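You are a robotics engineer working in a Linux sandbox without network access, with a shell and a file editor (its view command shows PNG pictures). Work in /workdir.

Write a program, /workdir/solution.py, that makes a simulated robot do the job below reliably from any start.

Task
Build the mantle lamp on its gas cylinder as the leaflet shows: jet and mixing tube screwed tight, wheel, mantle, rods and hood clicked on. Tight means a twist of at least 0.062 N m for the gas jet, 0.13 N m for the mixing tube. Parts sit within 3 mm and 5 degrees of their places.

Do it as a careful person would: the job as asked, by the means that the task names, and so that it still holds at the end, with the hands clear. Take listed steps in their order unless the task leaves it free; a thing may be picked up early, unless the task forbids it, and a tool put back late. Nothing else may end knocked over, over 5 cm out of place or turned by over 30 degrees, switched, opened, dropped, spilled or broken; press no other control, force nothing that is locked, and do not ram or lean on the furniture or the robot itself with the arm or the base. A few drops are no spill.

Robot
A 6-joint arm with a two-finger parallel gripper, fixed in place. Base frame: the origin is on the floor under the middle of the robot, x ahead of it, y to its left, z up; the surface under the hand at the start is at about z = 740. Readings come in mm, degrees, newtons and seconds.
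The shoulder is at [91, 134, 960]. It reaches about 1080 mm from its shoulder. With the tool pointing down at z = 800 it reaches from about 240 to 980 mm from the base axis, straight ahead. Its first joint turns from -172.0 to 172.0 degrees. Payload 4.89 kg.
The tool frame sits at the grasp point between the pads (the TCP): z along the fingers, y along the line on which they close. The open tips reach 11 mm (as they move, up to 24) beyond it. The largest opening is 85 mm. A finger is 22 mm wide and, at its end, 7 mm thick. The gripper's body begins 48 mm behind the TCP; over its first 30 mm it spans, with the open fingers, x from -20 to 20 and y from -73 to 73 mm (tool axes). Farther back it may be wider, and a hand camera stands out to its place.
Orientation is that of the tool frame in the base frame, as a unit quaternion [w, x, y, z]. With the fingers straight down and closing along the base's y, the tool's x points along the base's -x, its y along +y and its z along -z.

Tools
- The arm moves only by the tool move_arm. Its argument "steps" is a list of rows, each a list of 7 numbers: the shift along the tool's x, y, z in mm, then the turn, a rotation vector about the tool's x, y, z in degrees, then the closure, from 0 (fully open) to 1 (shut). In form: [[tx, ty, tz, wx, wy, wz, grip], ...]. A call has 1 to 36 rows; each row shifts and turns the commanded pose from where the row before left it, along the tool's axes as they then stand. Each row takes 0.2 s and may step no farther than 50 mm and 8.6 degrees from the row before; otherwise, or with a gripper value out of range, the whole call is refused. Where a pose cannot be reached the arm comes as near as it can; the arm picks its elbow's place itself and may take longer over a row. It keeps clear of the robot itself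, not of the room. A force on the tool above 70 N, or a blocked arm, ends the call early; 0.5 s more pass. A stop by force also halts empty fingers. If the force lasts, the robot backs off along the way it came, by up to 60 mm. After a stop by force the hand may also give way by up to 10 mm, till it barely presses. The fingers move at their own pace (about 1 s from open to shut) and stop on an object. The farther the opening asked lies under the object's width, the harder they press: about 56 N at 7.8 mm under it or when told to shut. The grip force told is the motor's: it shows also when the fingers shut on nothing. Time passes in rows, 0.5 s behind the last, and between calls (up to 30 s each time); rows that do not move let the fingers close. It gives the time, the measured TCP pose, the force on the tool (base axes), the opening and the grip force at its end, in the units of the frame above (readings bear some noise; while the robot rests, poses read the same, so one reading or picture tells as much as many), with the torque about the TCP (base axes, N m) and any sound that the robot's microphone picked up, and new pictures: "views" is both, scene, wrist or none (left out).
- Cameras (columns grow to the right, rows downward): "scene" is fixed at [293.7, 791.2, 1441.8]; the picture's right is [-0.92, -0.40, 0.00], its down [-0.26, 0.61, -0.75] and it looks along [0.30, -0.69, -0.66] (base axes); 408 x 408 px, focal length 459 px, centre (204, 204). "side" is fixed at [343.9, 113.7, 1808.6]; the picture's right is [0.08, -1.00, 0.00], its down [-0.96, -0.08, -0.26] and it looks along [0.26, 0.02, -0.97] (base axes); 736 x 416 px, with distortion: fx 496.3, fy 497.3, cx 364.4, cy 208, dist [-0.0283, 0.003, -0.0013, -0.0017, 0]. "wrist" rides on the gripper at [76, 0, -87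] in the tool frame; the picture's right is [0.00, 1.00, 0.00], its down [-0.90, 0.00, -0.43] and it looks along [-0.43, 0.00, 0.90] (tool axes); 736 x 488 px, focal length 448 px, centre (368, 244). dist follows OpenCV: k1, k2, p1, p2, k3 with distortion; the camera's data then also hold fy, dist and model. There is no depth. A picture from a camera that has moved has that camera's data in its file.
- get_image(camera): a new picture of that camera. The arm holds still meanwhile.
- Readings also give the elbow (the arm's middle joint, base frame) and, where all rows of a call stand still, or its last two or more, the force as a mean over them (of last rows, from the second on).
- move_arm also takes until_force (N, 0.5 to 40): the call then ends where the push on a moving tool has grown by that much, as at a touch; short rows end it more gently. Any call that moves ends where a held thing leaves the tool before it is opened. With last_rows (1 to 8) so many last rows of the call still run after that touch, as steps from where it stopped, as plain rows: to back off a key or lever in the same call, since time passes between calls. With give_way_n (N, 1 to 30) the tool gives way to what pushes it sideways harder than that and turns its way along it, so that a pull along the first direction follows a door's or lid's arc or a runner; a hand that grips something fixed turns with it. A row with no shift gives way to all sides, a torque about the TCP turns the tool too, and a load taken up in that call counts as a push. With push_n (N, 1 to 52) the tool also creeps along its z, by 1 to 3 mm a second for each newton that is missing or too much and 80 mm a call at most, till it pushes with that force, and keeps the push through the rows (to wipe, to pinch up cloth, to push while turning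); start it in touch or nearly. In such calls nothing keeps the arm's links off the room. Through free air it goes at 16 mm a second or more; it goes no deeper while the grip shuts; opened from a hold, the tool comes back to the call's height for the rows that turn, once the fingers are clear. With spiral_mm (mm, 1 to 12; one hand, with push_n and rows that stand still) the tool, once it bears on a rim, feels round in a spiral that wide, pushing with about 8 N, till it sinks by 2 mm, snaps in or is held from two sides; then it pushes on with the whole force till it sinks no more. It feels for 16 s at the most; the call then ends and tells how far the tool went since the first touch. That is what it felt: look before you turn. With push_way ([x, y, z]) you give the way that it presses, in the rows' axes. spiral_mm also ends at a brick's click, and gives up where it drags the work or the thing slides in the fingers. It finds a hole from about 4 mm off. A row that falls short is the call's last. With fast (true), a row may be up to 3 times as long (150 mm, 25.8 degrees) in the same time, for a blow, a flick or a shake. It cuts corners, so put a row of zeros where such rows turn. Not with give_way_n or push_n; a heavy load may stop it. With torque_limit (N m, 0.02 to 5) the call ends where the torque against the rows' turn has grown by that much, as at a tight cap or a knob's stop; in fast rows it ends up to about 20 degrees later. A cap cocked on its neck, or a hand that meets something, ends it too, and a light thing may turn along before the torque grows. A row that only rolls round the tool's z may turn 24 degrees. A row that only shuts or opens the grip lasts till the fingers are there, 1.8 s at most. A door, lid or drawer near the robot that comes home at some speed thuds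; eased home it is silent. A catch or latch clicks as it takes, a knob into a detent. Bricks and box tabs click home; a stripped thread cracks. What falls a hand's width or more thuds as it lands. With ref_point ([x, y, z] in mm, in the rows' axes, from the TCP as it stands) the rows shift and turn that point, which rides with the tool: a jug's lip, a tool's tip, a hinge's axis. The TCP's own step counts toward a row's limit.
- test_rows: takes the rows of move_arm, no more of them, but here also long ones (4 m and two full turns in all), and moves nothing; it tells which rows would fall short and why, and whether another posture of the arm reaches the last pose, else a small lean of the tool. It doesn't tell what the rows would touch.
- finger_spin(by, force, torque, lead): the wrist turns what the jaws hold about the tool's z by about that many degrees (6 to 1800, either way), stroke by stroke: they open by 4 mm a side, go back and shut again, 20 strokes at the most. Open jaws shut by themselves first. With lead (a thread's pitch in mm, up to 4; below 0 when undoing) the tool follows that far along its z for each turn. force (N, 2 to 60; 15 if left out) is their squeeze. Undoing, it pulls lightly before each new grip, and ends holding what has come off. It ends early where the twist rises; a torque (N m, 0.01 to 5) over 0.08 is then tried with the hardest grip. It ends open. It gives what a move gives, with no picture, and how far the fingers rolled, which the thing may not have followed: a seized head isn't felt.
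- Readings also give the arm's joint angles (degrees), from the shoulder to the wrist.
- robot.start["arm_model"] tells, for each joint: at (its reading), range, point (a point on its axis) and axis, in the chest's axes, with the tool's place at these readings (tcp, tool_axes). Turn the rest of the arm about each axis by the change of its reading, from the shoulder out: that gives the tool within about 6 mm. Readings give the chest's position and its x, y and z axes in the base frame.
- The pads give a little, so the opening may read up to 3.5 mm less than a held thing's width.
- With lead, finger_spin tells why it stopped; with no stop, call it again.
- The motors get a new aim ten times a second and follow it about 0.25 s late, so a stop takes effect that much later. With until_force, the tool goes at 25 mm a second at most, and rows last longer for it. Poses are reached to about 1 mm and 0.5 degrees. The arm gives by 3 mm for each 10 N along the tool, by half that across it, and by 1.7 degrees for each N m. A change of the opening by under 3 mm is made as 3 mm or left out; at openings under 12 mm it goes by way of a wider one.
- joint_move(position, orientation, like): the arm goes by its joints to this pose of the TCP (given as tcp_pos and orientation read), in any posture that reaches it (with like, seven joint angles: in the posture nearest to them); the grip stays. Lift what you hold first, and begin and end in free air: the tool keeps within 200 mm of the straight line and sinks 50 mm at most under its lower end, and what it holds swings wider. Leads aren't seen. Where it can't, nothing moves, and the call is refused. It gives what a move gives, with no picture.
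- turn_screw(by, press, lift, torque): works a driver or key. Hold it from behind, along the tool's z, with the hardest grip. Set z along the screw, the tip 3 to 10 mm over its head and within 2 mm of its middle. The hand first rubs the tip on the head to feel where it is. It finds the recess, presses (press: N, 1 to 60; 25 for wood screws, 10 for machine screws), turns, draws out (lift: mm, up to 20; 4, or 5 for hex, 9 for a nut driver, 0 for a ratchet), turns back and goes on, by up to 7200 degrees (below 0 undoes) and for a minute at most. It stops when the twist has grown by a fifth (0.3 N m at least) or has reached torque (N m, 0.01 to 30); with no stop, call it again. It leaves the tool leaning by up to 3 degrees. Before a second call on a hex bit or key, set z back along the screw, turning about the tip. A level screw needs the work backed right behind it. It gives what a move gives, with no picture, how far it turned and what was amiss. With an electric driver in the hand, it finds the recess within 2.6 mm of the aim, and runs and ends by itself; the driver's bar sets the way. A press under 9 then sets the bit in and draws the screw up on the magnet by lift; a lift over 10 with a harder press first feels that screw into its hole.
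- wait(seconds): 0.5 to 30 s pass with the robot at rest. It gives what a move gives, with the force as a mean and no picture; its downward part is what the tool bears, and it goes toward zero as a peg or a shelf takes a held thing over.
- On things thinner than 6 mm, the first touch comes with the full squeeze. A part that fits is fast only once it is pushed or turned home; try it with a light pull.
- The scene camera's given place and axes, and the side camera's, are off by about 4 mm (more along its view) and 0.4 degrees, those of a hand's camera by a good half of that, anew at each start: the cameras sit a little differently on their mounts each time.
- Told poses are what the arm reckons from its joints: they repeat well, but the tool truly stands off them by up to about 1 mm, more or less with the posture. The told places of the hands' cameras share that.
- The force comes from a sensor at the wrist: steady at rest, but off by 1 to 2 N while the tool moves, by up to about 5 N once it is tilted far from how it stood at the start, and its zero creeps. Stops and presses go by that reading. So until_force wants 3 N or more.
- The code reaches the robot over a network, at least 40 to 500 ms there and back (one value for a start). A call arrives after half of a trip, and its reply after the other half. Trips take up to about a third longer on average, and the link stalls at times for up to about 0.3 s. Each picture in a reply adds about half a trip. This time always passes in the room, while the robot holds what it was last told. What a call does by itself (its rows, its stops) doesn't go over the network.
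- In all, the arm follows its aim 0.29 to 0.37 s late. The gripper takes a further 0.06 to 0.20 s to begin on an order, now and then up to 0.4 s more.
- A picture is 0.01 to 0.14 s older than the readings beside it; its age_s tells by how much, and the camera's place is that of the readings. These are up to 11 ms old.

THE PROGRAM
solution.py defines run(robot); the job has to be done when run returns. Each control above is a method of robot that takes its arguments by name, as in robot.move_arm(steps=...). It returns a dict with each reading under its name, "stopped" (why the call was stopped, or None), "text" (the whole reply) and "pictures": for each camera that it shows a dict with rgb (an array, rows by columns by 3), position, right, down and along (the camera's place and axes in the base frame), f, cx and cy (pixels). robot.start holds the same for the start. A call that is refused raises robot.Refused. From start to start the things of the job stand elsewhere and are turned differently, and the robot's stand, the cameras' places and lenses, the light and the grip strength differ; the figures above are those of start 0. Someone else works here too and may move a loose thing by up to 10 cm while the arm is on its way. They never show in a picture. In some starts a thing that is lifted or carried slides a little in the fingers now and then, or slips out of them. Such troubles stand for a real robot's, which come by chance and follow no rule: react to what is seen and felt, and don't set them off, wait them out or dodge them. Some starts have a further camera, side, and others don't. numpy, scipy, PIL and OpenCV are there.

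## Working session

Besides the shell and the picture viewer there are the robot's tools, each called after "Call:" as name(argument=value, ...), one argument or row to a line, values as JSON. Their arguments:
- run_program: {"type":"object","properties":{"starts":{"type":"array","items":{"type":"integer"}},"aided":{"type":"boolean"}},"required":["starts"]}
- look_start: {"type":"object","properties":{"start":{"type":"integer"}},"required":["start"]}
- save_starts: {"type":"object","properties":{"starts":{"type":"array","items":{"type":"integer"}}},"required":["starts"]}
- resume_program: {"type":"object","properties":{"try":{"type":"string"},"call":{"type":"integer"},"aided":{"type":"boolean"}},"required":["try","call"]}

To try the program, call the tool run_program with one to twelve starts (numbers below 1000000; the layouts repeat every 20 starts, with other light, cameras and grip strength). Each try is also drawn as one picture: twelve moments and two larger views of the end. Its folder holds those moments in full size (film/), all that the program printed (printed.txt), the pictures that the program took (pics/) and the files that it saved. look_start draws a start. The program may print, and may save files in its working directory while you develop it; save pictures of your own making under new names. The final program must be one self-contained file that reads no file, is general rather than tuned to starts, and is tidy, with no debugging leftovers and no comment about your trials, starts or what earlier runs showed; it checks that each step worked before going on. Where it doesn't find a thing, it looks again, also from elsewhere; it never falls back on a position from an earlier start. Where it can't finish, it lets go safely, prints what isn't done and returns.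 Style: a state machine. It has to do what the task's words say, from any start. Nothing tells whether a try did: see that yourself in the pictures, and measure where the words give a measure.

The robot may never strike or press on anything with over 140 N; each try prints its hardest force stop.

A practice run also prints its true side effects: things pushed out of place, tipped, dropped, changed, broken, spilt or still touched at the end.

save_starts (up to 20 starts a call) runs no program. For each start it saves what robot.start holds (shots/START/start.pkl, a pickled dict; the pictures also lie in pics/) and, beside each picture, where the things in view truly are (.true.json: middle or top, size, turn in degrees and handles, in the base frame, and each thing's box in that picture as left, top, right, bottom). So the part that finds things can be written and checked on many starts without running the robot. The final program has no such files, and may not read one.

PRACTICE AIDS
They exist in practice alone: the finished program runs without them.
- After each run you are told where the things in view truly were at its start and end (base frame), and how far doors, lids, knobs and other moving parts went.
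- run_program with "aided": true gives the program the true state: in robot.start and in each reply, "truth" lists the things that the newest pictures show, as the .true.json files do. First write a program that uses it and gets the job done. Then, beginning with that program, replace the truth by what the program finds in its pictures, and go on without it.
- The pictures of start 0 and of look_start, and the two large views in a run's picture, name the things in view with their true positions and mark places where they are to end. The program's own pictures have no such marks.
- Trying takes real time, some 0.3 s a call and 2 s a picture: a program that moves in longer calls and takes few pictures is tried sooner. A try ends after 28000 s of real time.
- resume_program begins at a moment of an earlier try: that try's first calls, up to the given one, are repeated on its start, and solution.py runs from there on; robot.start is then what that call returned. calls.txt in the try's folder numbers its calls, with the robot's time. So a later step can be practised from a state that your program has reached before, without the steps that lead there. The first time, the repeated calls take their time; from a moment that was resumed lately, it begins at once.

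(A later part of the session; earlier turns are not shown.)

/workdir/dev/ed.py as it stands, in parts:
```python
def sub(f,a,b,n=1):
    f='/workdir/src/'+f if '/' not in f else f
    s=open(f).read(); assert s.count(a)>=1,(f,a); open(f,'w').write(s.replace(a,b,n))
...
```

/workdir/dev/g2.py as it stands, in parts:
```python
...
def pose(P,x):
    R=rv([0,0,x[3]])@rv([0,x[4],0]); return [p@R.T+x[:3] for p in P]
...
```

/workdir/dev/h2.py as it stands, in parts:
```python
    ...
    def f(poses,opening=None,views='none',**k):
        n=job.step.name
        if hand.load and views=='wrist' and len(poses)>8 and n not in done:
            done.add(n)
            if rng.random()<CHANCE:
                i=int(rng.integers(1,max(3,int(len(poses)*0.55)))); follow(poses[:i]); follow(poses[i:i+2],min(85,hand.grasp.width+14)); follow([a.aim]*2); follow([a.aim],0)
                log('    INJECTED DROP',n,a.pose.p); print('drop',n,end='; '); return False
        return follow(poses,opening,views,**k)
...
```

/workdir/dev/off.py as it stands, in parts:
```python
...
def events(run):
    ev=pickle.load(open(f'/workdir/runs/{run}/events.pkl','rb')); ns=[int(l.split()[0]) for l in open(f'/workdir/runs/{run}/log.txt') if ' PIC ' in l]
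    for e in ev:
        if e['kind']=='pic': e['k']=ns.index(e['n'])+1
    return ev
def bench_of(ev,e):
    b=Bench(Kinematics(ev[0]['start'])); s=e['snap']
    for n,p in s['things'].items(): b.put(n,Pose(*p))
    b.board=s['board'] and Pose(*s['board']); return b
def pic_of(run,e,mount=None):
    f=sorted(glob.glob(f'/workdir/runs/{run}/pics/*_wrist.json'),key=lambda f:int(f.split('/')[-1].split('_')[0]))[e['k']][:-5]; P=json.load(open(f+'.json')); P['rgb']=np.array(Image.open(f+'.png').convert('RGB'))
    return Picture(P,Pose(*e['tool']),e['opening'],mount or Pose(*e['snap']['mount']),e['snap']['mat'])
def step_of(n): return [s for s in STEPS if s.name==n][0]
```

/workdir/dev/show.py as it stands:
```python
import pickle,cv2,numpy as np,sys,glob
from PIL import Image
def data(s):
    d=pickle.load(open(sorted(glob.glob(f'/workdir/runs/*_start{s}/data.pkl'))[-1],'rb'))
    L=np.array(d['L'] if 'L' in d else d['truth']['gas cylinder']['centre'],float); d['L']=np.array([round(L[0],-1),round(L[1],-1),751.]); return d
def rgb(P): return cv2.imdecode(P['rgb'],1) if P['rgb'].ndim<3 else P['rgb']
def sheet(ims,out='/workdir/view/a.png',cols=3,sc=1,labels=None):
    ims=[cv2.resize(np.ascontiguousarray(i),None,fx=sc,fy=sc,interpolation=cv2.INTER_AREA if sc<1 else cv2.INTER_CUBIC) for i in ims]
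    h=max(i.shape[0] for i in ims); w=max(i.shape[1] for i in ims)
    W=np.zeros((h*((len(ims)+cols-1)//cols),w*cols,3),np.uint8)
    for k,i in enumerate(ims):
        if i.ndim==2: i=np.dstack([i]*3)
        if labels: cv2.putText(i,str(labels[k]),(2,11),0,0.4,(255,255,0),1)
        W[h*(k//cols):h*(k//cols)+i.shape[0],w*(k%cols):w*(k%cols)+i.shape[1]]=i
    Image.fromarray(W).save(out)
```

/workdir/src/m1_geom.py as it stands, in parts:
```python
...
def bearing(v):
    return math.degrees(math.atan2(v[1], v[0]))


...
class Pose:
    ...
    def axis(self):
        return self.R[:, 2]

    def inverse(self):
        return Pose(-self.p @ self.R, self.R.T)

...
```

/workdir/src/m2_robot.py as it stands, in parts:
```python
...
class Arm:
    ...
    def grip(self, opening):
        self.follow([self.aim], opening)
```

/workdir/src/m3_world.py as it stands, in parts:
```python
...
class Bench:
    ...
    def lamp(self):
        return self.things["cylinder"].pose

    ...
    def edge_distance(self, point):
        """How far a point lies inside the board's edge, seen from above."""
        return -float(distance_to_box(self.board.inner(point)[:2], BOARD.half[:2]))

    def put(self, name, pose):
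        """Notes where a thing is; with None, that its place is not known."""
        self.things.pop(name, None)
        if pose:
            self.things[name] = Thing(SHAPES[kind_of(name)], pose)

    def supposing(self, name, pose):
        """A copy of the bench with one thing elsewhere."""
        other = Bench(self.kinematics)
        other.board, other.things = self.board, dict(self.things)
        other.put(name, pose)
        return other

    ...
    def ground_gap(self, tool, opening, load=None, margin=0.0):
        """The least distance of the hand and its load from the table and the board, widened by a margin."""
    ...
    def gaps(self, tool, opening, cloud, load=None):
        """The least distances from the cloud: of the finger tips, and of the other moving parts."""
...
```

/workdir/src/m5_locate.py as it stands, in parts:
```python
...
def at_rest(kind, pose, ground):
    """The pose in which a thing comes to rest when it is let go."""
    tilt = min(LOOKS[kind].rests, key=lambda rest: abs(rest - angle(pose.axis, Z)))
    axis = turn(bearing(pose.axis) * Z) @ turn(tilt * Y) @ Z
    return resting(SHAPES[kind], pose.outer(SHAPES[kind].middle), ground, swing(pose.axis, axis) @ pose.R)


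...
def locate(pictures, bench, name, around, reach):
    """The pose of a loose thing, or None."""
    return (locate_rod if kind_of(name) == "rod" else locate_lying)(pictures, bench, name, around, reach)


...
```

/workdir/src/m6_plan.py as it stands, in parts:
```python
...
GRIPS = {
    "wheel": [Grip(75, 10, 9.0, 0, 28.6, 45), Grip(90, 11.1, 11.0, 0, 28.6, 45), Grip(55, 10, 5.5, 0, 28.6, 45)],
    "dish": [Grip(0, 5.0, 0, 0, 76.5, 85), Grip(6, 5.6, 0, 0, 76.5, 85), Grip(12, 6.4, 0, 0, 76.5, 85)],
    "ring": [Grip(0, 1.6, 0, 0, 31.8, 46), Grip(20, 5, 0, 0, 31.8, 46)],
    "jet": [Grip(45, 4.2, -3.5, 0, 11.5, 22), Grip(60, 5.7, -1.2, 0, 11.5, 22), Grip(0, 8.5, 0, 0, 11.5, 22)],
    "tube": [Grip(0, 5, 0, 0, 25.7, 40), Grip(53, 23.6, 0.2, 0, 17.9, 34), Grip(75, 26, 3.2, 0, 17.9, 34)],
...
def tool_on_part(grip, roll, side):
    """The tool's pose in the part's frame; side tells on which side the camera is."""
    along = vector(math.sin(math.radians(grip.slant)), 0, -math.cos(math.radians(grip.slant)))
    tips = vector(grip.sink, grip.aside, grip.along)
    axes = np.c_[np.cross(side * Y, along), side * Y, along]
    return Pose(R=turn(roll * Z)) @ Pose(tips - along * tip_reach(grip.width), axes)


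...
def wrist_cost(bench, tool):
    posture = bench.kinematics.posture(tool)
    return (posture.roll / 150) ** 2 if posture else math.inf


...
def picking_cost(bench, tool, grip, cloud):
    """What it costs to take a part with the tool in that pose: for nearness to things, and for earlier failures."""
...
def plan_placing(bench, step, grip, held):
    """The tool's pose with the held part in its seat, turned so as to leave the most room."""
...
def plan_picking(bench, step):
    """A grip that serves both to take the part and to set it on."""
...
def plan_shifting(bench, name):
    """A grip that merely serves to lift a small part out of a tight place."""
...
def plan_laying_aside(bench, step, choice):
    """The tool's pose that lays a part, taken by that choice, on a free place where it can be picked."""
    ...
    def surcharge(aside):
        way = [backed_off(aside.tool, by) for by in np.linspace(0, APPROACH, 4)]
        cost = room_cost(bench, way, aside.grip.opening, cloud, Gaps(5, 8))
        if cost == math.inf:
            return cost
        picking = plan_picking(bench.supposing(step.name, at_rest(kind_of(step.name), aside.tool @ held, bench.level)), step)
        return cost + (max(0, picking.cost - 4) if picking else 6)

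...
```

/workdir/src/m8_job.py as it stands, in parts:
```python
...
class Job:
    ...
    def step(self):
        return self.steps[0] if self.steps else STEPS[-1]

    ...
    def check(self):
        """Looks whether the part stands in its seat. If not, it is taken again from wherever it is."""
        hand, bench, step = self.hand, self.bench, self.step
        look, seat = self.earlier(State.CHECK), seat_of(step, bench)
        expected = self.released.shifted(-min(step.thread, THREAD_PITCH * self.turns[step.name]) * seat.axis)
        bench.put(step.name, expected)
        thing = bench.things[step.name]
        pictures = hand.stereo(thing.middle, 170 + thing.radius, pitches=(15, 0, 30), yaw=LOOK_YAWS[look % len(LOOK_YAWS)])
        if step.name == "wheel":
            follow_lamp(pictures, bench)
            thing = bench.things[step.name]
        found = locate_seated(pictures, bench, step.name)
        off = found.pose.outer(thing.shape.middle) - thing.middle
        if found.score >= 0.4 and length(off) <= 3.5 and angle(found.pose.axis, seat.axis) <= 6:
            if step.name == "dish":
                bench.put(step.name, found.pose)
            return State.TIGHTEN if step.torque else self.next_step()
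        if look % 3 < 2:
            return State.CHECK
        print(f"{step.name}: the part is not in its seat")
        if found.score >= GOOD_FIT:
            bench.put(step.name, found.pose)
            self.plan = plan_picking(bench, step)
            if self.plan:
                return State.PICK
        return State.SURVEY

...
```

```bash
cd /workdir && cat dev/v18.py dev/off.py dev/h2.py dev/build.py dev/trace.py; ls dev runs | head -150
```

```text
from off import *
for run,ns,c in (('025_start0',(308,309),(716,449,754)),('025_start2',(309,310),(604,363,755)),('025_start5',(348,349),(616,150,754)),('025_start5',(561,562),(817,351,755)),('025_start9',(334,335),(664,397,817)),('025_start13',(153,154),(516,157,768)),('025_start13',(161,162),(516,157,768))):
    ev=events(run); es=[e for e in ev if e['kind']=='pic' and e['n'] in ns]; c=np.array(c,float); b=bench_of(ev,es[0]); name=es[0]['step']
    pics=[pic_of(run,e) for e in es]; t=time.time(); f=locate(pics,b,name,b.things[name].middle,125); msg=''
    if f:
        b.put(name,f); pl=plan_picking(b,step_of(name)); sh=None if pl else plan_shifting(b,name); msg=(b.things[name].middle-c,round(angle(f.axis,Z)),pl and (pl.grip.slant,round(float(pl.cost),1)),sh and round(float(sh.cost),1))
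    print(run,name,msg,round(time.time()-t,1))
"""Offline helpers: the sources as one namespace, and recorded pictures."""
import glob,time,json,os
from show import *
exec(''.join(open(f).read() for f in sorted(glob.glob('/workdir/src/m*.py'))))
np.set_printoptions(suppress=True,linewidth=200,precision=2)
NAMES={'gas jet':'jet','mixing tube':'tube','lamp mantle':'mantle','air sleeve':'sleeve','spacer ring':'ring','lamp dish':'dish','lamp glass':'glass','lamp hood':'hood','valve wheel':'wheel'}
def qR(q): return Rotation.from_quat([*q[1:],q[0]]).as_matrix()
def load(s):
    d=data(s); P=d['start']['pictures']['wrist']; A=np.c_[P['right'],P['down'],P['along']]
    mount=Pose((P['position']-np.array(d['start']['tcp_pos']))@A); pics={}; mat=None
    for k,P in d.items():
        if k in('start','truth','L'): continue
        pics[k]=p=Picture(dict(P,rgb=rgb(P)),Pose(P['tcp'],qR(P['ori'])),P['opening'],mount,mat); mat=p.mat_colour
        p.truth={NAMES[t['name']]:t for t in P['truth'] if t['name'] in NAMES}
    return d,pics,mount
def draw(pic,shape,pose,screens=(),size=240,pad=10,im=None):
    px=pic.pixels(pose.outer(shape.corners)); lo=np.maximum(px.min(0)-pad,0).astype(int); hi=np.minimum(px.max(0)+pad,pic.size).astype(int)
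    if (hi-lo).min()<3: return np.zeros((size,size,3),np.uint8)
    sc=size/max(hi-lo); im=pic.rgb if im is None else im
    im=cv2.resize(np.clip(im[lo[1]:hi[1],lo[0]:hi[0]],0,255).astype(np.uint8),None,fx=sc,fy=sc,interpolation=cv2.INTER_CUBIC)
    for u in (pic.pixels(outline(pic,shape,pose,screens)[0])-lo+0.5)*sc-0.5: cv2.circle(im,(int(round(u[0])),int(round(u[1]))),0 if size<300 else 1,(255,0,255),-1)
    return im
def loadc(s):
    d,pics,mount=load(s); c=pickle.load(open('/workdir/dev/calib.pkl','rb'))[s]; mount.p,mount.R=c[:2]
    return d,pics,Pose(*c[2:])
def make_bench(d,pics,lamp):
    b=Bench(Kinematics(d['start'])); sv=[p for k,p in pics.items() if k.startswith('survey')]
    b.put('cylinder',lamp); b.board=locate_board(sv,lamp); b.put('rack',locate_rack(sv,b.board)); leaf=locate_leaflet(sv,b.board)
    if leaf: b.put('leaflet',leaf)
    for n in [k for k in list(LOOKS)[1:] if k!='rod']:
        f=locate(sv,b,n,b.board.p,(240,470))
        if f: b.put(n,f)
    for k,h in enumerate(rack_holes(b.things['rack'].pose)): b.put(f'rod {k}',h)
    return b
def cached_bench(s,d,pics,lamp):
    f=f'/workdir/dev/cache/b{s}.pkl'; b=Bench(Kinematics(d['start'])); c=pickle.load(open(f,'rb')); b.board=Pose(*c.pop('board'))
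    for n,(p,R) in c.items(): b.put(n,Pose(p,R))
    return b
def events(run):
    ev=pickle.load(open(f'/workdir/runs/{run}/events.pkl','rb')); ns=[int(l.split()[0]) for l in open(f'/workdir/runs/{run}/log.txt') if ' PIC ' in l]
    for e in ev:
        if e['kind']=='pic': e['k']=ns.index(e['n'])+1
    return ev
def bench_of(ev,e):
    b=Bench(Kinematics(ev[0]['start'])); s=e['snap']
    for n,p in s['things'].items(): b.put(n,Pose(*p))
    b.board=s['board'] and Pose(*s['board']); return b
def pic_of(run,e,mount=None):
    f=sorted(glob.glob(f'/workdir/runs/{run}/pics/*_wrist.json'),key=lambda f:int(f.split('/')[-1].split('_')[0]))[e['k']][:-5]; P=json.load(open(f+'.json')); P['rgb']=np.array(Image.open(f+'.png').convert('RGB'))
    return Picture(P,Pose(*e['tool']),e['opening'],mount or Pose(*e['snap']['mount']),e['snap']['mat'])
def step_of(n): return [s for s in STEPS if s.name==n][0]
def HOOK(job):
    a,hand=job.arm,job.hand; rng=np.random.default_rng(int(abs(a.pose.p.sum()*1000))+SEED); done=set(); follow=a.follow
    def f(poses,opening=None,views='none',**k):
        n=job.step.name
        if hand.load and views=='wrist' and len(poses)>8 and n not in done:
            done.add(n)
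            if rng.random()<CHANCE:
                i=int(rng.integers(1,max(3,int(len(poses)*0.55)))); follow(poses[:i]); follow(poses[i:i+2],min(85,hand.grasp.width+14)); follow([a.aim]*2); follow([a.aim],0)
                log('    INJECTED DROP',n,a.pose.p); print('drop',n,end='; '); return False
        return follow(poses,opening,views,**k)
    a.follow=f; job.run()
SEED=1; CHANCE=0.5
#!/usr/bin/env python3
"""build.py [final | resume RUNDIR CALL] [hook file]"""
import sys,glob,pickle,base64
src=''.join(open(f).read() for f in sorted(glob.glob('/workdir/src/m*.py'))); a=sys.argv[1:]
if a[:1]!=['final']:
    src+=open('/workdir/dev/trace.py').read()
    if a[:1]==['resume']:
        ev=pickle.load(open(f'/workdir/runs/{a[1]}/events.pkl','rb')); e=[e for e in ev if e['kind']=='state' and e['n']==int(a[2])][0]
        st=[e for e in ev if e['kind']=='start'][0]
        src+='\nRESUME=%r\n'%base64.b64encode(pickle.dumps(dict(start=st['start'],wrist=st['wrist'],snap=e['snap'],n=e['n'],state=e['state']))); print(e['state'],e['step']); a=a[3:]
    if a: src+=open(a[0]).read()
compile(src,'solution.py','exec'); open('/workdir/solution.py','w').write(src); print(len(src.split('\n')),'lines')


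# ======================= development trace (not part of the final program) =======================
import pickle, base64, traceback
np.set_printoptions(suppress=True,linewidth=200,precision=1)
NAMES={'gas jet':'jet','mixing tube':'tube','lamp mantle':'mantle','air sleeve':'sleeve','spacer ring':'ring','lamp dish':'dish','lamp glass':'glass','lamp hood':'hood','valve wheel':'wheel','guard rod':'rod','gas cylinder':'cylinder'}
STD={'stopped','text','time','tcp_pos','orientation','wrist_force','moment','gripper_width','grip_force','joint angles','elbow',"joints allow a turn about the tool's z of",'chest position','chest axes','truth','pictures','mean force','stopped in row'}
EV=[]; LOG=open('log.txt','w'); RESUME=None; HOOK=None
def log(*a): print(*a,file=LOG,flush=True)
class Spy:
    def __init__(s,r): s._r=r; s.start=r.start; s.Refused=r.Refused; s.n=0
    def __getattr__(s,name):
        f=getattr(s._r,name)
        def call(**k):
            r=f(**k); s.n+=1
            if name in('get_image','test_rows'): return r
            extra=[x[:170] for x in r['text'].split('\n') if x.split(':')[0] not in STD and not x.startswith(('mean force','stopped in row','truth','{','[',' '))]
            o={a:b for a,b in k.items() if a not in('steps','views','push_way')}
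            log(f"  {s.n} t{r['time']:.0f} {name[:4]}{len(k.get('steps',()))} {o or ''} p{np.array(r['tcp_pos'])} F{np.array(r['wrist_force'])} w{r['gripper_width']}",'PIC' if r.get('pictures') else '',('STOP '+r['stopped'][:150]) if r['stopped'] else '',*extra)
            return r
        return call
def P2(p): return (p.p.copy(),p.R.copy())
def snapshot(job):
    b,h=job.bench,job.hand
    return dict(things={n:P2(t.pose) for n,t in b.things.items()},board=b.board and P2(b.board),mount=h.mount and P2(h.mount),camera=P2(h.camera),mat=h.mat_colour,steps=[s.name for s in job.steps],
                load=h.load and P2(h.load.pose),grasp=h.grasp and (h.grasp.name,P2(h.grasp.tool),h.grasp.width,h.grasp.opening),released=job.released and P2(job.released),plan=job.plan and (tuple(job.plan.grip),P2(job.plan.tool)),aim=P2(job.arm.aim),closure=job.arm.closure,
                turns=dict(job.turns))
def restore(job,s):
    b,h=job.bench,job.hand
    for n,p in s['things'].items(): b.put(n,Pose(*p))
    b.board=Pose(*s['board']); h.mount=Pose(*s['mount']); h.camera=Pose(*s['camera']); h.mat_colour=s['mat']; job.steps=[t for t in STEPS if t.name in s['steps']]
    h.load=s['load'] and Thing(SHAPES[kind_of(job.step.name)],Pose(*s['load'])); g=s.get('grasp'); h.grasp=g and Grasp(g[0],Pose(*g[1]),*g[2:]); job.released=s.get('released') and Pose(*s['released']); job.plan=s['plan'] and Choice(0,Grip(*s['plan'][0]),Pose(*s['plan'][1]))
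    job.arm.aim=Pose(*s['aim']); job.arm.closure=s['closure']; job.turns.update(s.get('turns',{}))
def run(robot):
    spy=Spy(robot)
    if RESUME:
        R=pickle.loads(base64.b64decode(RESUME)); now=robot.start; spy.start=dict(R['start'],pictures={'wrist':R['wrist']}); job=Job(spy); job.arm.note(now); restore(job,R['snap']); spy.n=R['n']
    else:
        job=Job(spy); EV.append(dict(kind='start',start={k:v for k,v in robot.start.items() if k not in('pictures','truth')},wrist={k:v for k,v in robot.start['pictures']['wrist'].items() if k!='rgb'}))
    cur=[None]; pic0=Hand.picture
    def picture(self):
        p=pic0(self); import sys
        tr=[dict(t,name=NAMES.get(t['name'],t['name'])) for t in self.arm.reply.get('truth') or []]
        EV.append(dict(kind='pic',n=spy.n,state=cur[0],step=job.step.name,by=sys._getframe(1).f_code.co_name,tool=P2(p.tool),opening=p.opening,truth=tr,snap=snapshot(job)))
        mine=[t for t in tr if t['name']==kind_of(job.step.name)]
        if mine and (self.load or job.step.name in job.bench.things):
            m=self.arm.pose.outer(self.load.middle) if self.load else job.bench.things[job.step.name].middle
            t=min(mine,key=lambda t:length(np.array(t['centre'])-m)); log('    truth',t['centre'],'tilt',t['tilt'],'yaw',t['yaw'],'truth-belief',np.array(t['centre'])-m)
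        return p
    Hand.picture=picture
    def logged(name):
        f0=getattr(Hand,name)
        def f(self,*a,**k):
            old=self.load; r=f0(self,*a,**k)
            if name=='has_load_slid':
                if r: log('    SLID',self.load.middle-old.middle,round(turn_of(self.load.pose.R@old.pose.R.T)[1],1))
            elif self.load: log(f'    after {name} h={self.height(a[0]):.1f}')
            return r
        setattr(Hand,name,f)
    for n_ in('lower','feel','press','has_load_slid'): logged(n_)
    G=globals(); ls0,fm0=locate_seated,follow_moved
    def ls(pictures,bench,name):
        f=ls0(pictures,bench,name); t=bench.things[name]; log(f'    check {f.score:.2f}',f.pose.outer(t.shape.middle)-t.middle,round(angle(f.pose.axis,t.pose.axis),1)); return f
    def fm(pictures,bench,name):
        t=bench.things[name]; fm0(pictures,bench,name)
        if bench.things[name] is not t: log('    MOVED',name,t.middle,bench.things[name].middle)
    G['locate_seated'],G['follow_moved']=ls,fm
    for st in State:
        if st is State.DONE: continue
        def wrap(f,st=st):
            def g():
                cur[0]=st.name; log(f'{st.name} {job.step.name} (call {spy.n})',(job.plan.grip.slant,np.round(job.plan.tool.R[:,0],1),round(job.plan.cost,1)) if st is State.PICK else '')
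                EV.append(dict(kind='state',n=spy.n,state=st.name,step=job.step.name,snap=snapshot(job)))
                try: return f()
                except Trouble as e: log('TROUBLE',e); raise
            return g
        setattr(job,st.name.lower(),wrap(getattr(job,st.name.lower())))
    try:
        if HOOK: HOOK(job)
        elif RESUME: job.run(State[R['state']])
        else: job.run()
    except Exception: print(traceback.format_exc()[-900:]); log(traceback.format_exc())
    finally:
        pickle.dump(EV,open('events.pkl','wb')); print('t',job.arm.reply['time'],'calls',spy.n,'left',len(job.steps))
dev:
build.py
cache
calib.pkl
chk.py
col.py
collect.py
e1.py
e10.py
e11.py
e12.py
e13.py
e2.py
e3.py
e4.py
e5.py
e6.py
e7.py
e8.py
e9.py
ed.py
fit0.py
g1.py
g2.py
g3.py
g4.py
g5.py
g6.py
grid.py
grips.py
h1.py
h2.py
inhand.py
last.sh
lib0.py
mont.py
off.py
p1.py
p2.py
p3.py
show.py
slides.py
src_bak1
src_bak2
sumlog.sh
survey.pkl
t.txt
t1.py
tb.sh
trace.py
v1.py
v12.py
v13.py
v14.py
v15.py
v16.py
v17.py
v18.py
v2.py
v3.py
v4.py
v5.py
v6.py
v7.py
v8.py
v9.py

runs:
002_start0
003_start0
004_start0
005_start0
006_start0
007_start0
008_start0
009_start0
010_start0
011_start0
012_start0
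013_start0
014_start0
015_start18
015_start5
015_start6
016_start0
016_start1
016_start10
016_start11
016_start12
016_start2
016_start3
016_start4
016_start5
016_start7
016_start8
016_start9
017_start13
017_start14
017_start15
017_start16
017_start17
017_start19
018_start0
018_start14
018_start3
018_start7
019_start0
020_start14
021_start14
022_start0
022_start1
022_start10
022_start2
022_start4
022_start5
022_start6
022_start7
022_start8
022_start9
023_start1
023_start11
023_start12
023_start13
023_start16
023_start19
024_start1
024_start11
024_start12
024_start13
024_start14
024_start15
024_start16
024_start17
024_start18
024_start19
024_start3
024_start4
025_start0
025_start10
025_start13
025_start15
025_start2
025_start5
025_start6
025_start7
025_start8
025_start9
```

```bash
cd /workdir/dev && cat > v19.py <<'E'
from off import *
for run,ns in (('025_start5',(561,562)),('025_start2',(309,310)),('025_start0',(308,309))):
    ev=events(run); es=[e for e in ev if e['kind']=='pic' and e['n'] in ns]; b=bench_of(ev,es[0]); name=es[0]['step']
    pics=[pic_of(run,e) for e in es]; f=locate(pics,b,name,b.things[name].middle,125); b.put(name,f); step=step_of(name)
    print(run,name,f.p,f.axis,b.lamp.p,'edge',b.edge_distance(f.p))
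    cloud=b.cloud(without=(name,))
    for g in GRIPS['rod'][2:]:
        for side in (1,-1):
            pl=plan_placing(b,step,g,tool_on_part(g,0,side).inverse())
            rolls=np.arange(0,360,15)+bearing(-f.R[2]); res=[]
            for r in rolls:
                t=f@tool_on_part(g,r,side)
                if t.axis[2]<-0.8 and abs(t.R[2,1])<0.1:
                    res.append((round(wrist_cost(b,t),1),round(picking_cost(b,t,g,cloud),1),[round(b.ground_gap(t,o,margin=1),1) for o in (g.width,g.opening)],np.round(b.gaps(t,g.opening,cloud),1)))
            print(' ',g.slant,side,'placing',pl and round(float(pl.cost),1),res)
E
python v19.py
```

```text
025_start5 rod 3 [792.91 393.3  754.21] [ 0.5  -0.87 -0.  ] [790.12  70.24 750.7 ] edge 56.80960580143642
  75 1 placing None [(0.2, inf, [np.float64(-2.3), np.float64(-2.2)], array([121.9, -20.3]))]
  75 -1 placing None [(0.5, inf, [np.float64(-2.3), np.float64(-2.2)], array([121.9, -20.3]))]
  90 1 placing None [(0.2, inf, [np.float64(0.3), np.float64(0.5)], array([120.7,   3.1]))]
  90 -1 placing None [(0.5, inf, [np.float64(0.3), np.float64(0.5)], array([120.7,   3.1]))]
  78 1 placing None [(0.2, inf, [np.float64(0.0), np.float64(0.2)], array([122.4, -16.9]))]
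  78 -1 placing None [(0.5, inf, [np.float64(0.0), np.float64(0.2)], array([122.4, -16.9]))]
  68 1 placing 3.0 [(0.2, inf, [np.float64(0.1), np.float64(0.2)], array([124. , -22.8]))]
  68 -1 placing 2.4 [(0.6, inf, [np.float64(0.1), np.float64(0.2)], array([124. , -22.8]))]
025_start2 rod 1 [597.59 410.34 755.23] [ 0.15 -0.99 -0.  ] [690.1  270.05 751.5 ] edge 131.81104834359368
  75 1 placing 2.5 [(0.4, inf, [np.float64(-2.1), np.float64(-2.0)], array([ -1.6, -20.8]))]
  75 -1 placing 2.6 [(0.3, inf, [np.float64(-2.1), np.float64(-2.0)], array([ -1.6, -21.2]))]
  90 1 placing 4.0 [(0.5, inf, [np.float64(0.5), np.float64(0.7)], array([  4. , -11.1]))]
  90 -1 placing None [(0.3, inf, [np.float64(0.5), np.float64(0.7)], array([  4. , -12.8]))]
  78 1 placing 2.6 [(0.4, inf, [np.float64(0.2), np.float64(0.4)], array([ -1.6, -21.3]))]
  78 -1 placing 2.6 [(0.3, inf, [np.float64(0.2), np.float64(0.4)], array([ -1.6, -21.3]))]
  68 1 placing 2.3 [(0.4, inf, [np.float64(0.3), np.float64(0.4)], array([ -2.3, -27.9]))]
  68 -1 placing 2.4 [(0.3, inf, [np.float64(0.3), np.float64(0.4)], array([ -2.3, -27.9]))]
025_start0 rod 2 [672.84 425.83 754.9 ] [0.87 0.5  0.  ] [689.47 171.29 750.8 ] edge 124.63821880730052
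  75 1 placing 3.6 [(0.0, inf, [np.float64(-1.7), np.float64(-1.6)], array([134.7,  70.2]))]
  75 -1 placing 2.5 [(inf, inf, [np.float64(-1.7), np.float64(-1.6)], array([-500., -500.]))]
  90 1 placing None [(0.0, 0.0, [np.float64(0.9), np.float64(1.0)], array([132.5,  50.3]))]
  90 -1 placing None [(inf, inf, [np.float64(0.9), np.float64(1.0)], array([-500., -500.]))]
  78 1 placing 4.2 [(0.0, 0.0, [np.float64(0.6), np.float64(0.8)], array([135.6,  71.6]))]
  78 -1 placing 5.4 [(inf, inf, [np.float64(0.6), np.float64(0.8)], array([-500., -500.]))]
  68 1 placing 2.4 [(inf, inf, [np.float64(0.7), np.float64(0.8)], array([-500., -500.]))]
  68 -1 placing 2.3 [(inf, inf, [np.float64(0.7), np.float64(0.8)], array([-500., -500.]))]
```

```bash
cd /workdir/dev && cat > v20.py <<'E'
from off import *
for run,ns in (('025_start5',(561,562)),('025_start5',(348,349)),('025_start2',(309,310))):
    ev=events(run); es=[e for e in ev if e['kind']=='pic' and e['n'] in ns]; b=bench_of(ev,es[0]); name=es[0]['step']
    pics=[pic_of(run,e) for e in es]; f=locate(pics,b,name,b.things[name].middle,125); b.put(name,f); step=step_of(name)
    t=time.time(); sh=plan_shifting(b,name); a=plan_laying_aside(b,step,sh); held=sh.tool.inverse()@f
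    p=at_rest('rod',a.tool@held,b.level); pk=plan_picking(b.supposing(name,p),step)
    print(run,name,f.p,f.axis,'->',p.p,p.axis,round(float(a.cost),1),pk and (pk.grip.slant,round(float(pk.cost),1)),round(time.time()-t,1),'leaflet',b.things['leaflet'].pose.p)
E
python v20.py
```

```text
025_start5 rod 3 [792.91 393.3  754.21] [ 0.5  -0.87 -0.  ] -> [839.58 308.1  754.15] [-0.5   0.87  0.  ] -0.5 (68, 7.7) 5.4 leaflet [1005.5  -47.9  739.7]
025_start5 rod 0 [619.62 198.76 754.39] [-0.08 -1.    0.  ] -> [619.42 198.37 754.15] [-0.08 -1.    0.  ] -0.7 (78, 6.9) 10.3 leaflet [1005.5  -47.9  739.7]
025_start2 rod 1 [597.59 410.34 755.23] [ 0.15 -0.99 -0.  ] -> [627.4   62.13 754.95] [0.99 0.15 0.  ] -1.3 (78, 6.6) 8.5 leaflet [874.6  145.23 740.5 ]
```

```bash
cd /workdir/dev && cat ed.py && cat v2.py p1.py sumlog.sh && cd .. && python - <<'E'
import sys; sys.path.insert(0,'dev')
from ed import *
sub('m6_plan',"if picking else 6)","if picking else 12)")
sub('m8_job',"""            thing = bench.things[step.name]
        found = locate_seated""","""            thing = bench.things[step.name]
            self.released = thing.pose
        found = locate_seated""")
E
grep -n "picking else" src/m6_plan.py; grep -n "self.released = thing" src/m8_job.py
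```

```text
def sub(f,a,b,n=1):
    f='/workdir/src/'+f if '/' not in f else f
    s=open(f).read(); assert s.count(a)>=1,(f,a); open(f,'w').write(s.replace(a,b,n))
def between(f,a,b,new):
    f='/workdir/src/'+f if '/' not in f else f
    s=open(f).read(); i=s.index(a); j=s.index(b,i+1) if b else len(s); open(f,'w').write(s[:i]+new+s[j:])
from off import *
for s in range(20):
    d,pics,lamp=loadc(s); t=time.time(); b=make_bench(d,pics,lamp); msg=''; sv=[p for k,p in pics.items() if k.startswith('survey')]
    for n in [k for k in list(LOOKS)[1:] if k!='rod']:
        if n not in b.things: msg+=' NONE '+n; continue
        trs=[np.array(p.truth[n]['centre']) for p in sv if n in p.truth] or [d['L']+(-140,-135,0)]
        e=min(length((b.things[n].middle-tr)[:2]) for tr in trs)
        if e>2.5: msg+=f' BAD {n} {e:.1f}'
    pickle.dump(dict({n:(t.pose.p,t.pose.R) for n,t in b.things.items()},board=(b.board.p,b.board.R)),open(f'cache/b{s}.pkl','wb'))
    rods=[pics[k] for k in ('rack0','rack1') if k in pics]; r=''
    for k in range(4):
        f=fit(rods,SHAPES['rod'],b.things[f'rod {k}'].pose,(3,3,.3,3,3,1e-3),b.screens(f'rod {k}'),(5,4,3,2,2)); r+=f' {f.score:.2f} {(f.pose.outer(Z*80)-d["L"]-(-125,180+40*k,80))[:2]} {angle(f.pose.axis,Z):.1f}'
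    print(s,round(time.time()-t,1),msg,r)
from off import *
import sys
for s in (map(int,sys.argv[1:]) if sys.argv[1:] else range(20)):
    d,pics,lamp=loadc(s); b=cached_bench(s,d,pics,lamp); msg=''; T=0
    for step in STEPS:
        n=step.name; ps=[pics[n+str(k)] for k in (0,1) if n+str(k) in pics]
        f=ps and locate(ps,b,n,b.things[n].middle,125)
        if f: b.put(n,f)
        t=time.time(); pl=plan_picking(b,step)
        if pl is None:
            sh=plan_shifting(b,n); msg+=f' {n}:SHIFT({sh and (round(sh.grip.width),round(angle(sh.tool.axis,-Z)),round(float(sh.cost),1))})'; al=sh and plan_laying_aside(b,step,sh)
            if al: p2=plan_picking(b.supposing(n,al.tool@sh.tool.inverse()@b.things[n].pose),step); msg+=f'>{length(al.tool.p-sh.tool.p):.0f}mm/{length(turn_of(al.tool.R@sh.tool.R.T)):.0f}/{p2 and (p2.grip.slant,round(float(p2.cost),1))}'
            else: msg+='>NONE'
        else:
            on=b.things[n].pose.inverse()@pl.tool
            tool=plan_placing(b,step,pl.grip,on.inverse())
            if pl.cost>4: msg+=f" {n}:{pl.grip.slant}{'^' if on.R[2,0]>0.1 else ''}/{pl.cost:.1f}"
        b.put(n,seat_of(step,b)); T=max(T,time.time()-t)
    print(s,msg,round(T,1),flush=True)
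#!/bin/bash
# sumlog.sh RUN "pattern" nlines
grep -A${3:-60} -m1 "$2" /workdir/runs/$1/log.txt | sed -E 's/stopped in row [0-9]+: the force on the tool changed.*/(touch)/; s/np.float64//; s/ tilt / t/; s/ yaw / y/; s/truth-belief/d/; s/\.0([],])/\1/g' | awk '/^  [0-9]/{ if ($0 ~ /STOP|move1 |fing/) print; next} /truth/{ if ($0!=last) print; last=$0; next} {print}' | cut -c1-${W:-130}
180:        return cost + (max(0, picking.cost - 4) if picking else 6)Traceback (most recent call last):
  File "<stdin>", line 3, in <module>
  File "/workdir/dev/ed.py", line 3, in sub
    s=open(f).read(); assert s.count(a)>=1,(f,a); open(f,'w').write(s.replace(a,b,n))
      ~~~~^^^
FileNotFoundError: [Errno 2] No such file or directory: '/workdir/src/m6_plan'
```

```bash
cd /workdir && python - <<'E'
import sys; sys.path.insert(0,'dev')
from ed import *
sub('m6_plan.py',"if picking else 6)","if picking else 12)")
sub('m8_job.py',"""            thing = bench.things[step.name]
        found = locate_seated""","""            thing = bench.things[step.name]
            self.released = thing.pose
        found = locate_seated""")
E
cd dev; (timeout 550 python v2.py | cut -c1-60 > /tmp/v2.txt 2>&1 &) ; timeout 560 python p1.py; cat /tmp/v2.txt
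```

```text
0  jet:SHIFT((10, 0, 2.8))>85mm/0/(60, 4.4) 5.9
1  ring:20/4.1 jet:60^/5.2 1.2
2  jet:SHIFT((20, 0, 1.8))>125mm/90/(45, 2.8) tube:SHIFT((26, 0, 5.0))>169mm/0/(53, 3.3) 3.1
3  mantle:75^/6.4 0.8
4  jet:SHIFT((20, 0, 3.9))>96mm/0/(45, 2.8) tube:SHIFT((26, 40, 4.2))>279mm/90/(53, 4.5) mantle:SHIFT((44, 20, 3.1))>99mm/0/(60, 2.1) 2.6
5  jet:SHIFT((19, 0, 9.8))>67mm/0/(45, 3.0) tube:SHIFT((35, 40, 8.2))>232mm/90/(75, 5.1) 10.2
6  1.0
7  jet:60/6.8 1.3
8  jet:45^/4.1 tube:SHIFT((26, 40, 4.0))>92mm/90/(53, 2.9) 1.9
9  jet:SHIFT((10, 0, 4.6))>157mm/90/(45, 2.8) 8.4
10  jet:SHIFT((14, 0, 9.2))>223mm/0/None tube:SHIFT((26, 0, 2.2))>164mm/0/(75, 5.2) 4.6
11  tube:SHIFT((46, 20, 3.3))>33mm/0/(53, 3.2) 1.3
12  jet:SHIFT((10, 0, 1.6))>191mm/0/(45, 3.5) tube:75^/5.1 7.2
13  tube:75^/4.6 1.3
14  jet:60/6.7 1.3
15  jet:SHIFT((20, 0, 7.5))>102mm/0/(45, 3.0) tube:SHIFT((26, 0, 2.3))>172mm/0/(75, 4.5) mantle:75/4.8 2.6
16  tube:SHIFT((26, 0, 1.5))>165mm/180/(53, 3.2) 1.5
17  jet:SHIFT((20, 0, 2.5))>86mm/0/(45, 3.0) tube:SHIFT((46, 0, 2.6))>201mm/90/(53, 2.9) mantle:SHIFT((45, 0, 2.0))>137mm/0/(60, 2.1) 2.3
18  jet:60/4.5 tube:SHIFT((46, 0, 3.0))>176mm/90/(53, 2.8) sleeve:45^/9.9 1.3
19  mantle:48/4.5 1.2
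0 7.1   0.93 [-1.25  1.18] 0.6 0.83 [-1.37  1.13] 0.5 0.78 [
1 5.4   0.87 [-0.22 -0.09] 0.1 0.89 [-0.18 -0.18] 0.1 0.91 [
2 5.0  BAD block 2.8 BAD jet 5.7  0.88 [0.01 0.2 ] 0.6 0.83 
3 5.5   0.81 [-0.88 -0.28] 1.0 0.74 [-0.55 -0.44] 1.3 0.65 [
4 5.0   0.88 [ 0.9  -0.31] 0.9 0.83 [ 1.03 -0.35] 0.6 0.74 [
5 5.6   0.93 [0.02 0.47] 0.1 0.91 [-0.13  0.43] 0.2 0.86 [-0
6 4.8   0.86 [-0.    0.47] 1.0 0.83 [0.14 0.4 ] 0.6 0.75 [0.
7 4.9   0.93 [0.22 0.72] 0.3 0.89 [0.08 0.72] 0.3 0.85 [-0.1
8 4.9   0.90 [-0.32 -0.6 ] 0.6 0.83 [-0.15 -0.66] 0.4 0.74 [
9 4.9   0.93 [-0.5   0.04] 0.6 0.91 [-0.4   0.05] 0.4 0.89 [
10 6.1   0.92 [-0.93 -0.36] 0.2 0.90 [-0.8  -0.46] 0.1 0.89 
11 5.1   0.93 [0.18 0.43] 0.5 0.91 [0.17 0.48] 0.3 0.81 [0.0
12 4.9   0.84 [-0.66 -0.26] 0.7 0.78 [-0.45 -0.32] 0.9 0.76 
13 6.8   0.91 [-0.    0.17] 0.5 0.88 [0.03 0.17] 0.3 0.85 [-
14 5.7   0.90 [ 0.07 -0.4 ] 0.4 0.89 [ 0.18 -0.49] 0.3 0.83 
15 6.8   0.83 [-0.96  0.15] 0.8 0.83 [-0.74  0.06] 0.8 0.80 
16 6.6   0.93 [-0.34 -0.08] 0.5 0.91 [-0.2  -0.13] 0.4 0.86 
17 7.1   0.89 [-0.12  0.11] 0.8 0.84 [-0.06  0.09] 0.6 0.73 
18 6.6   0.88 [-0.44 -0.05] 0.8 0.85 [-0.21 -0.15] 0.5 0.82 
19 6.5  BAD sleeve 3.9  0.88 [0.46 1.38] 0.6 0.86 [0.4  1.43
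```

```bash
cd /workdir && python dev/build.py
```

```text
1900 lines
```

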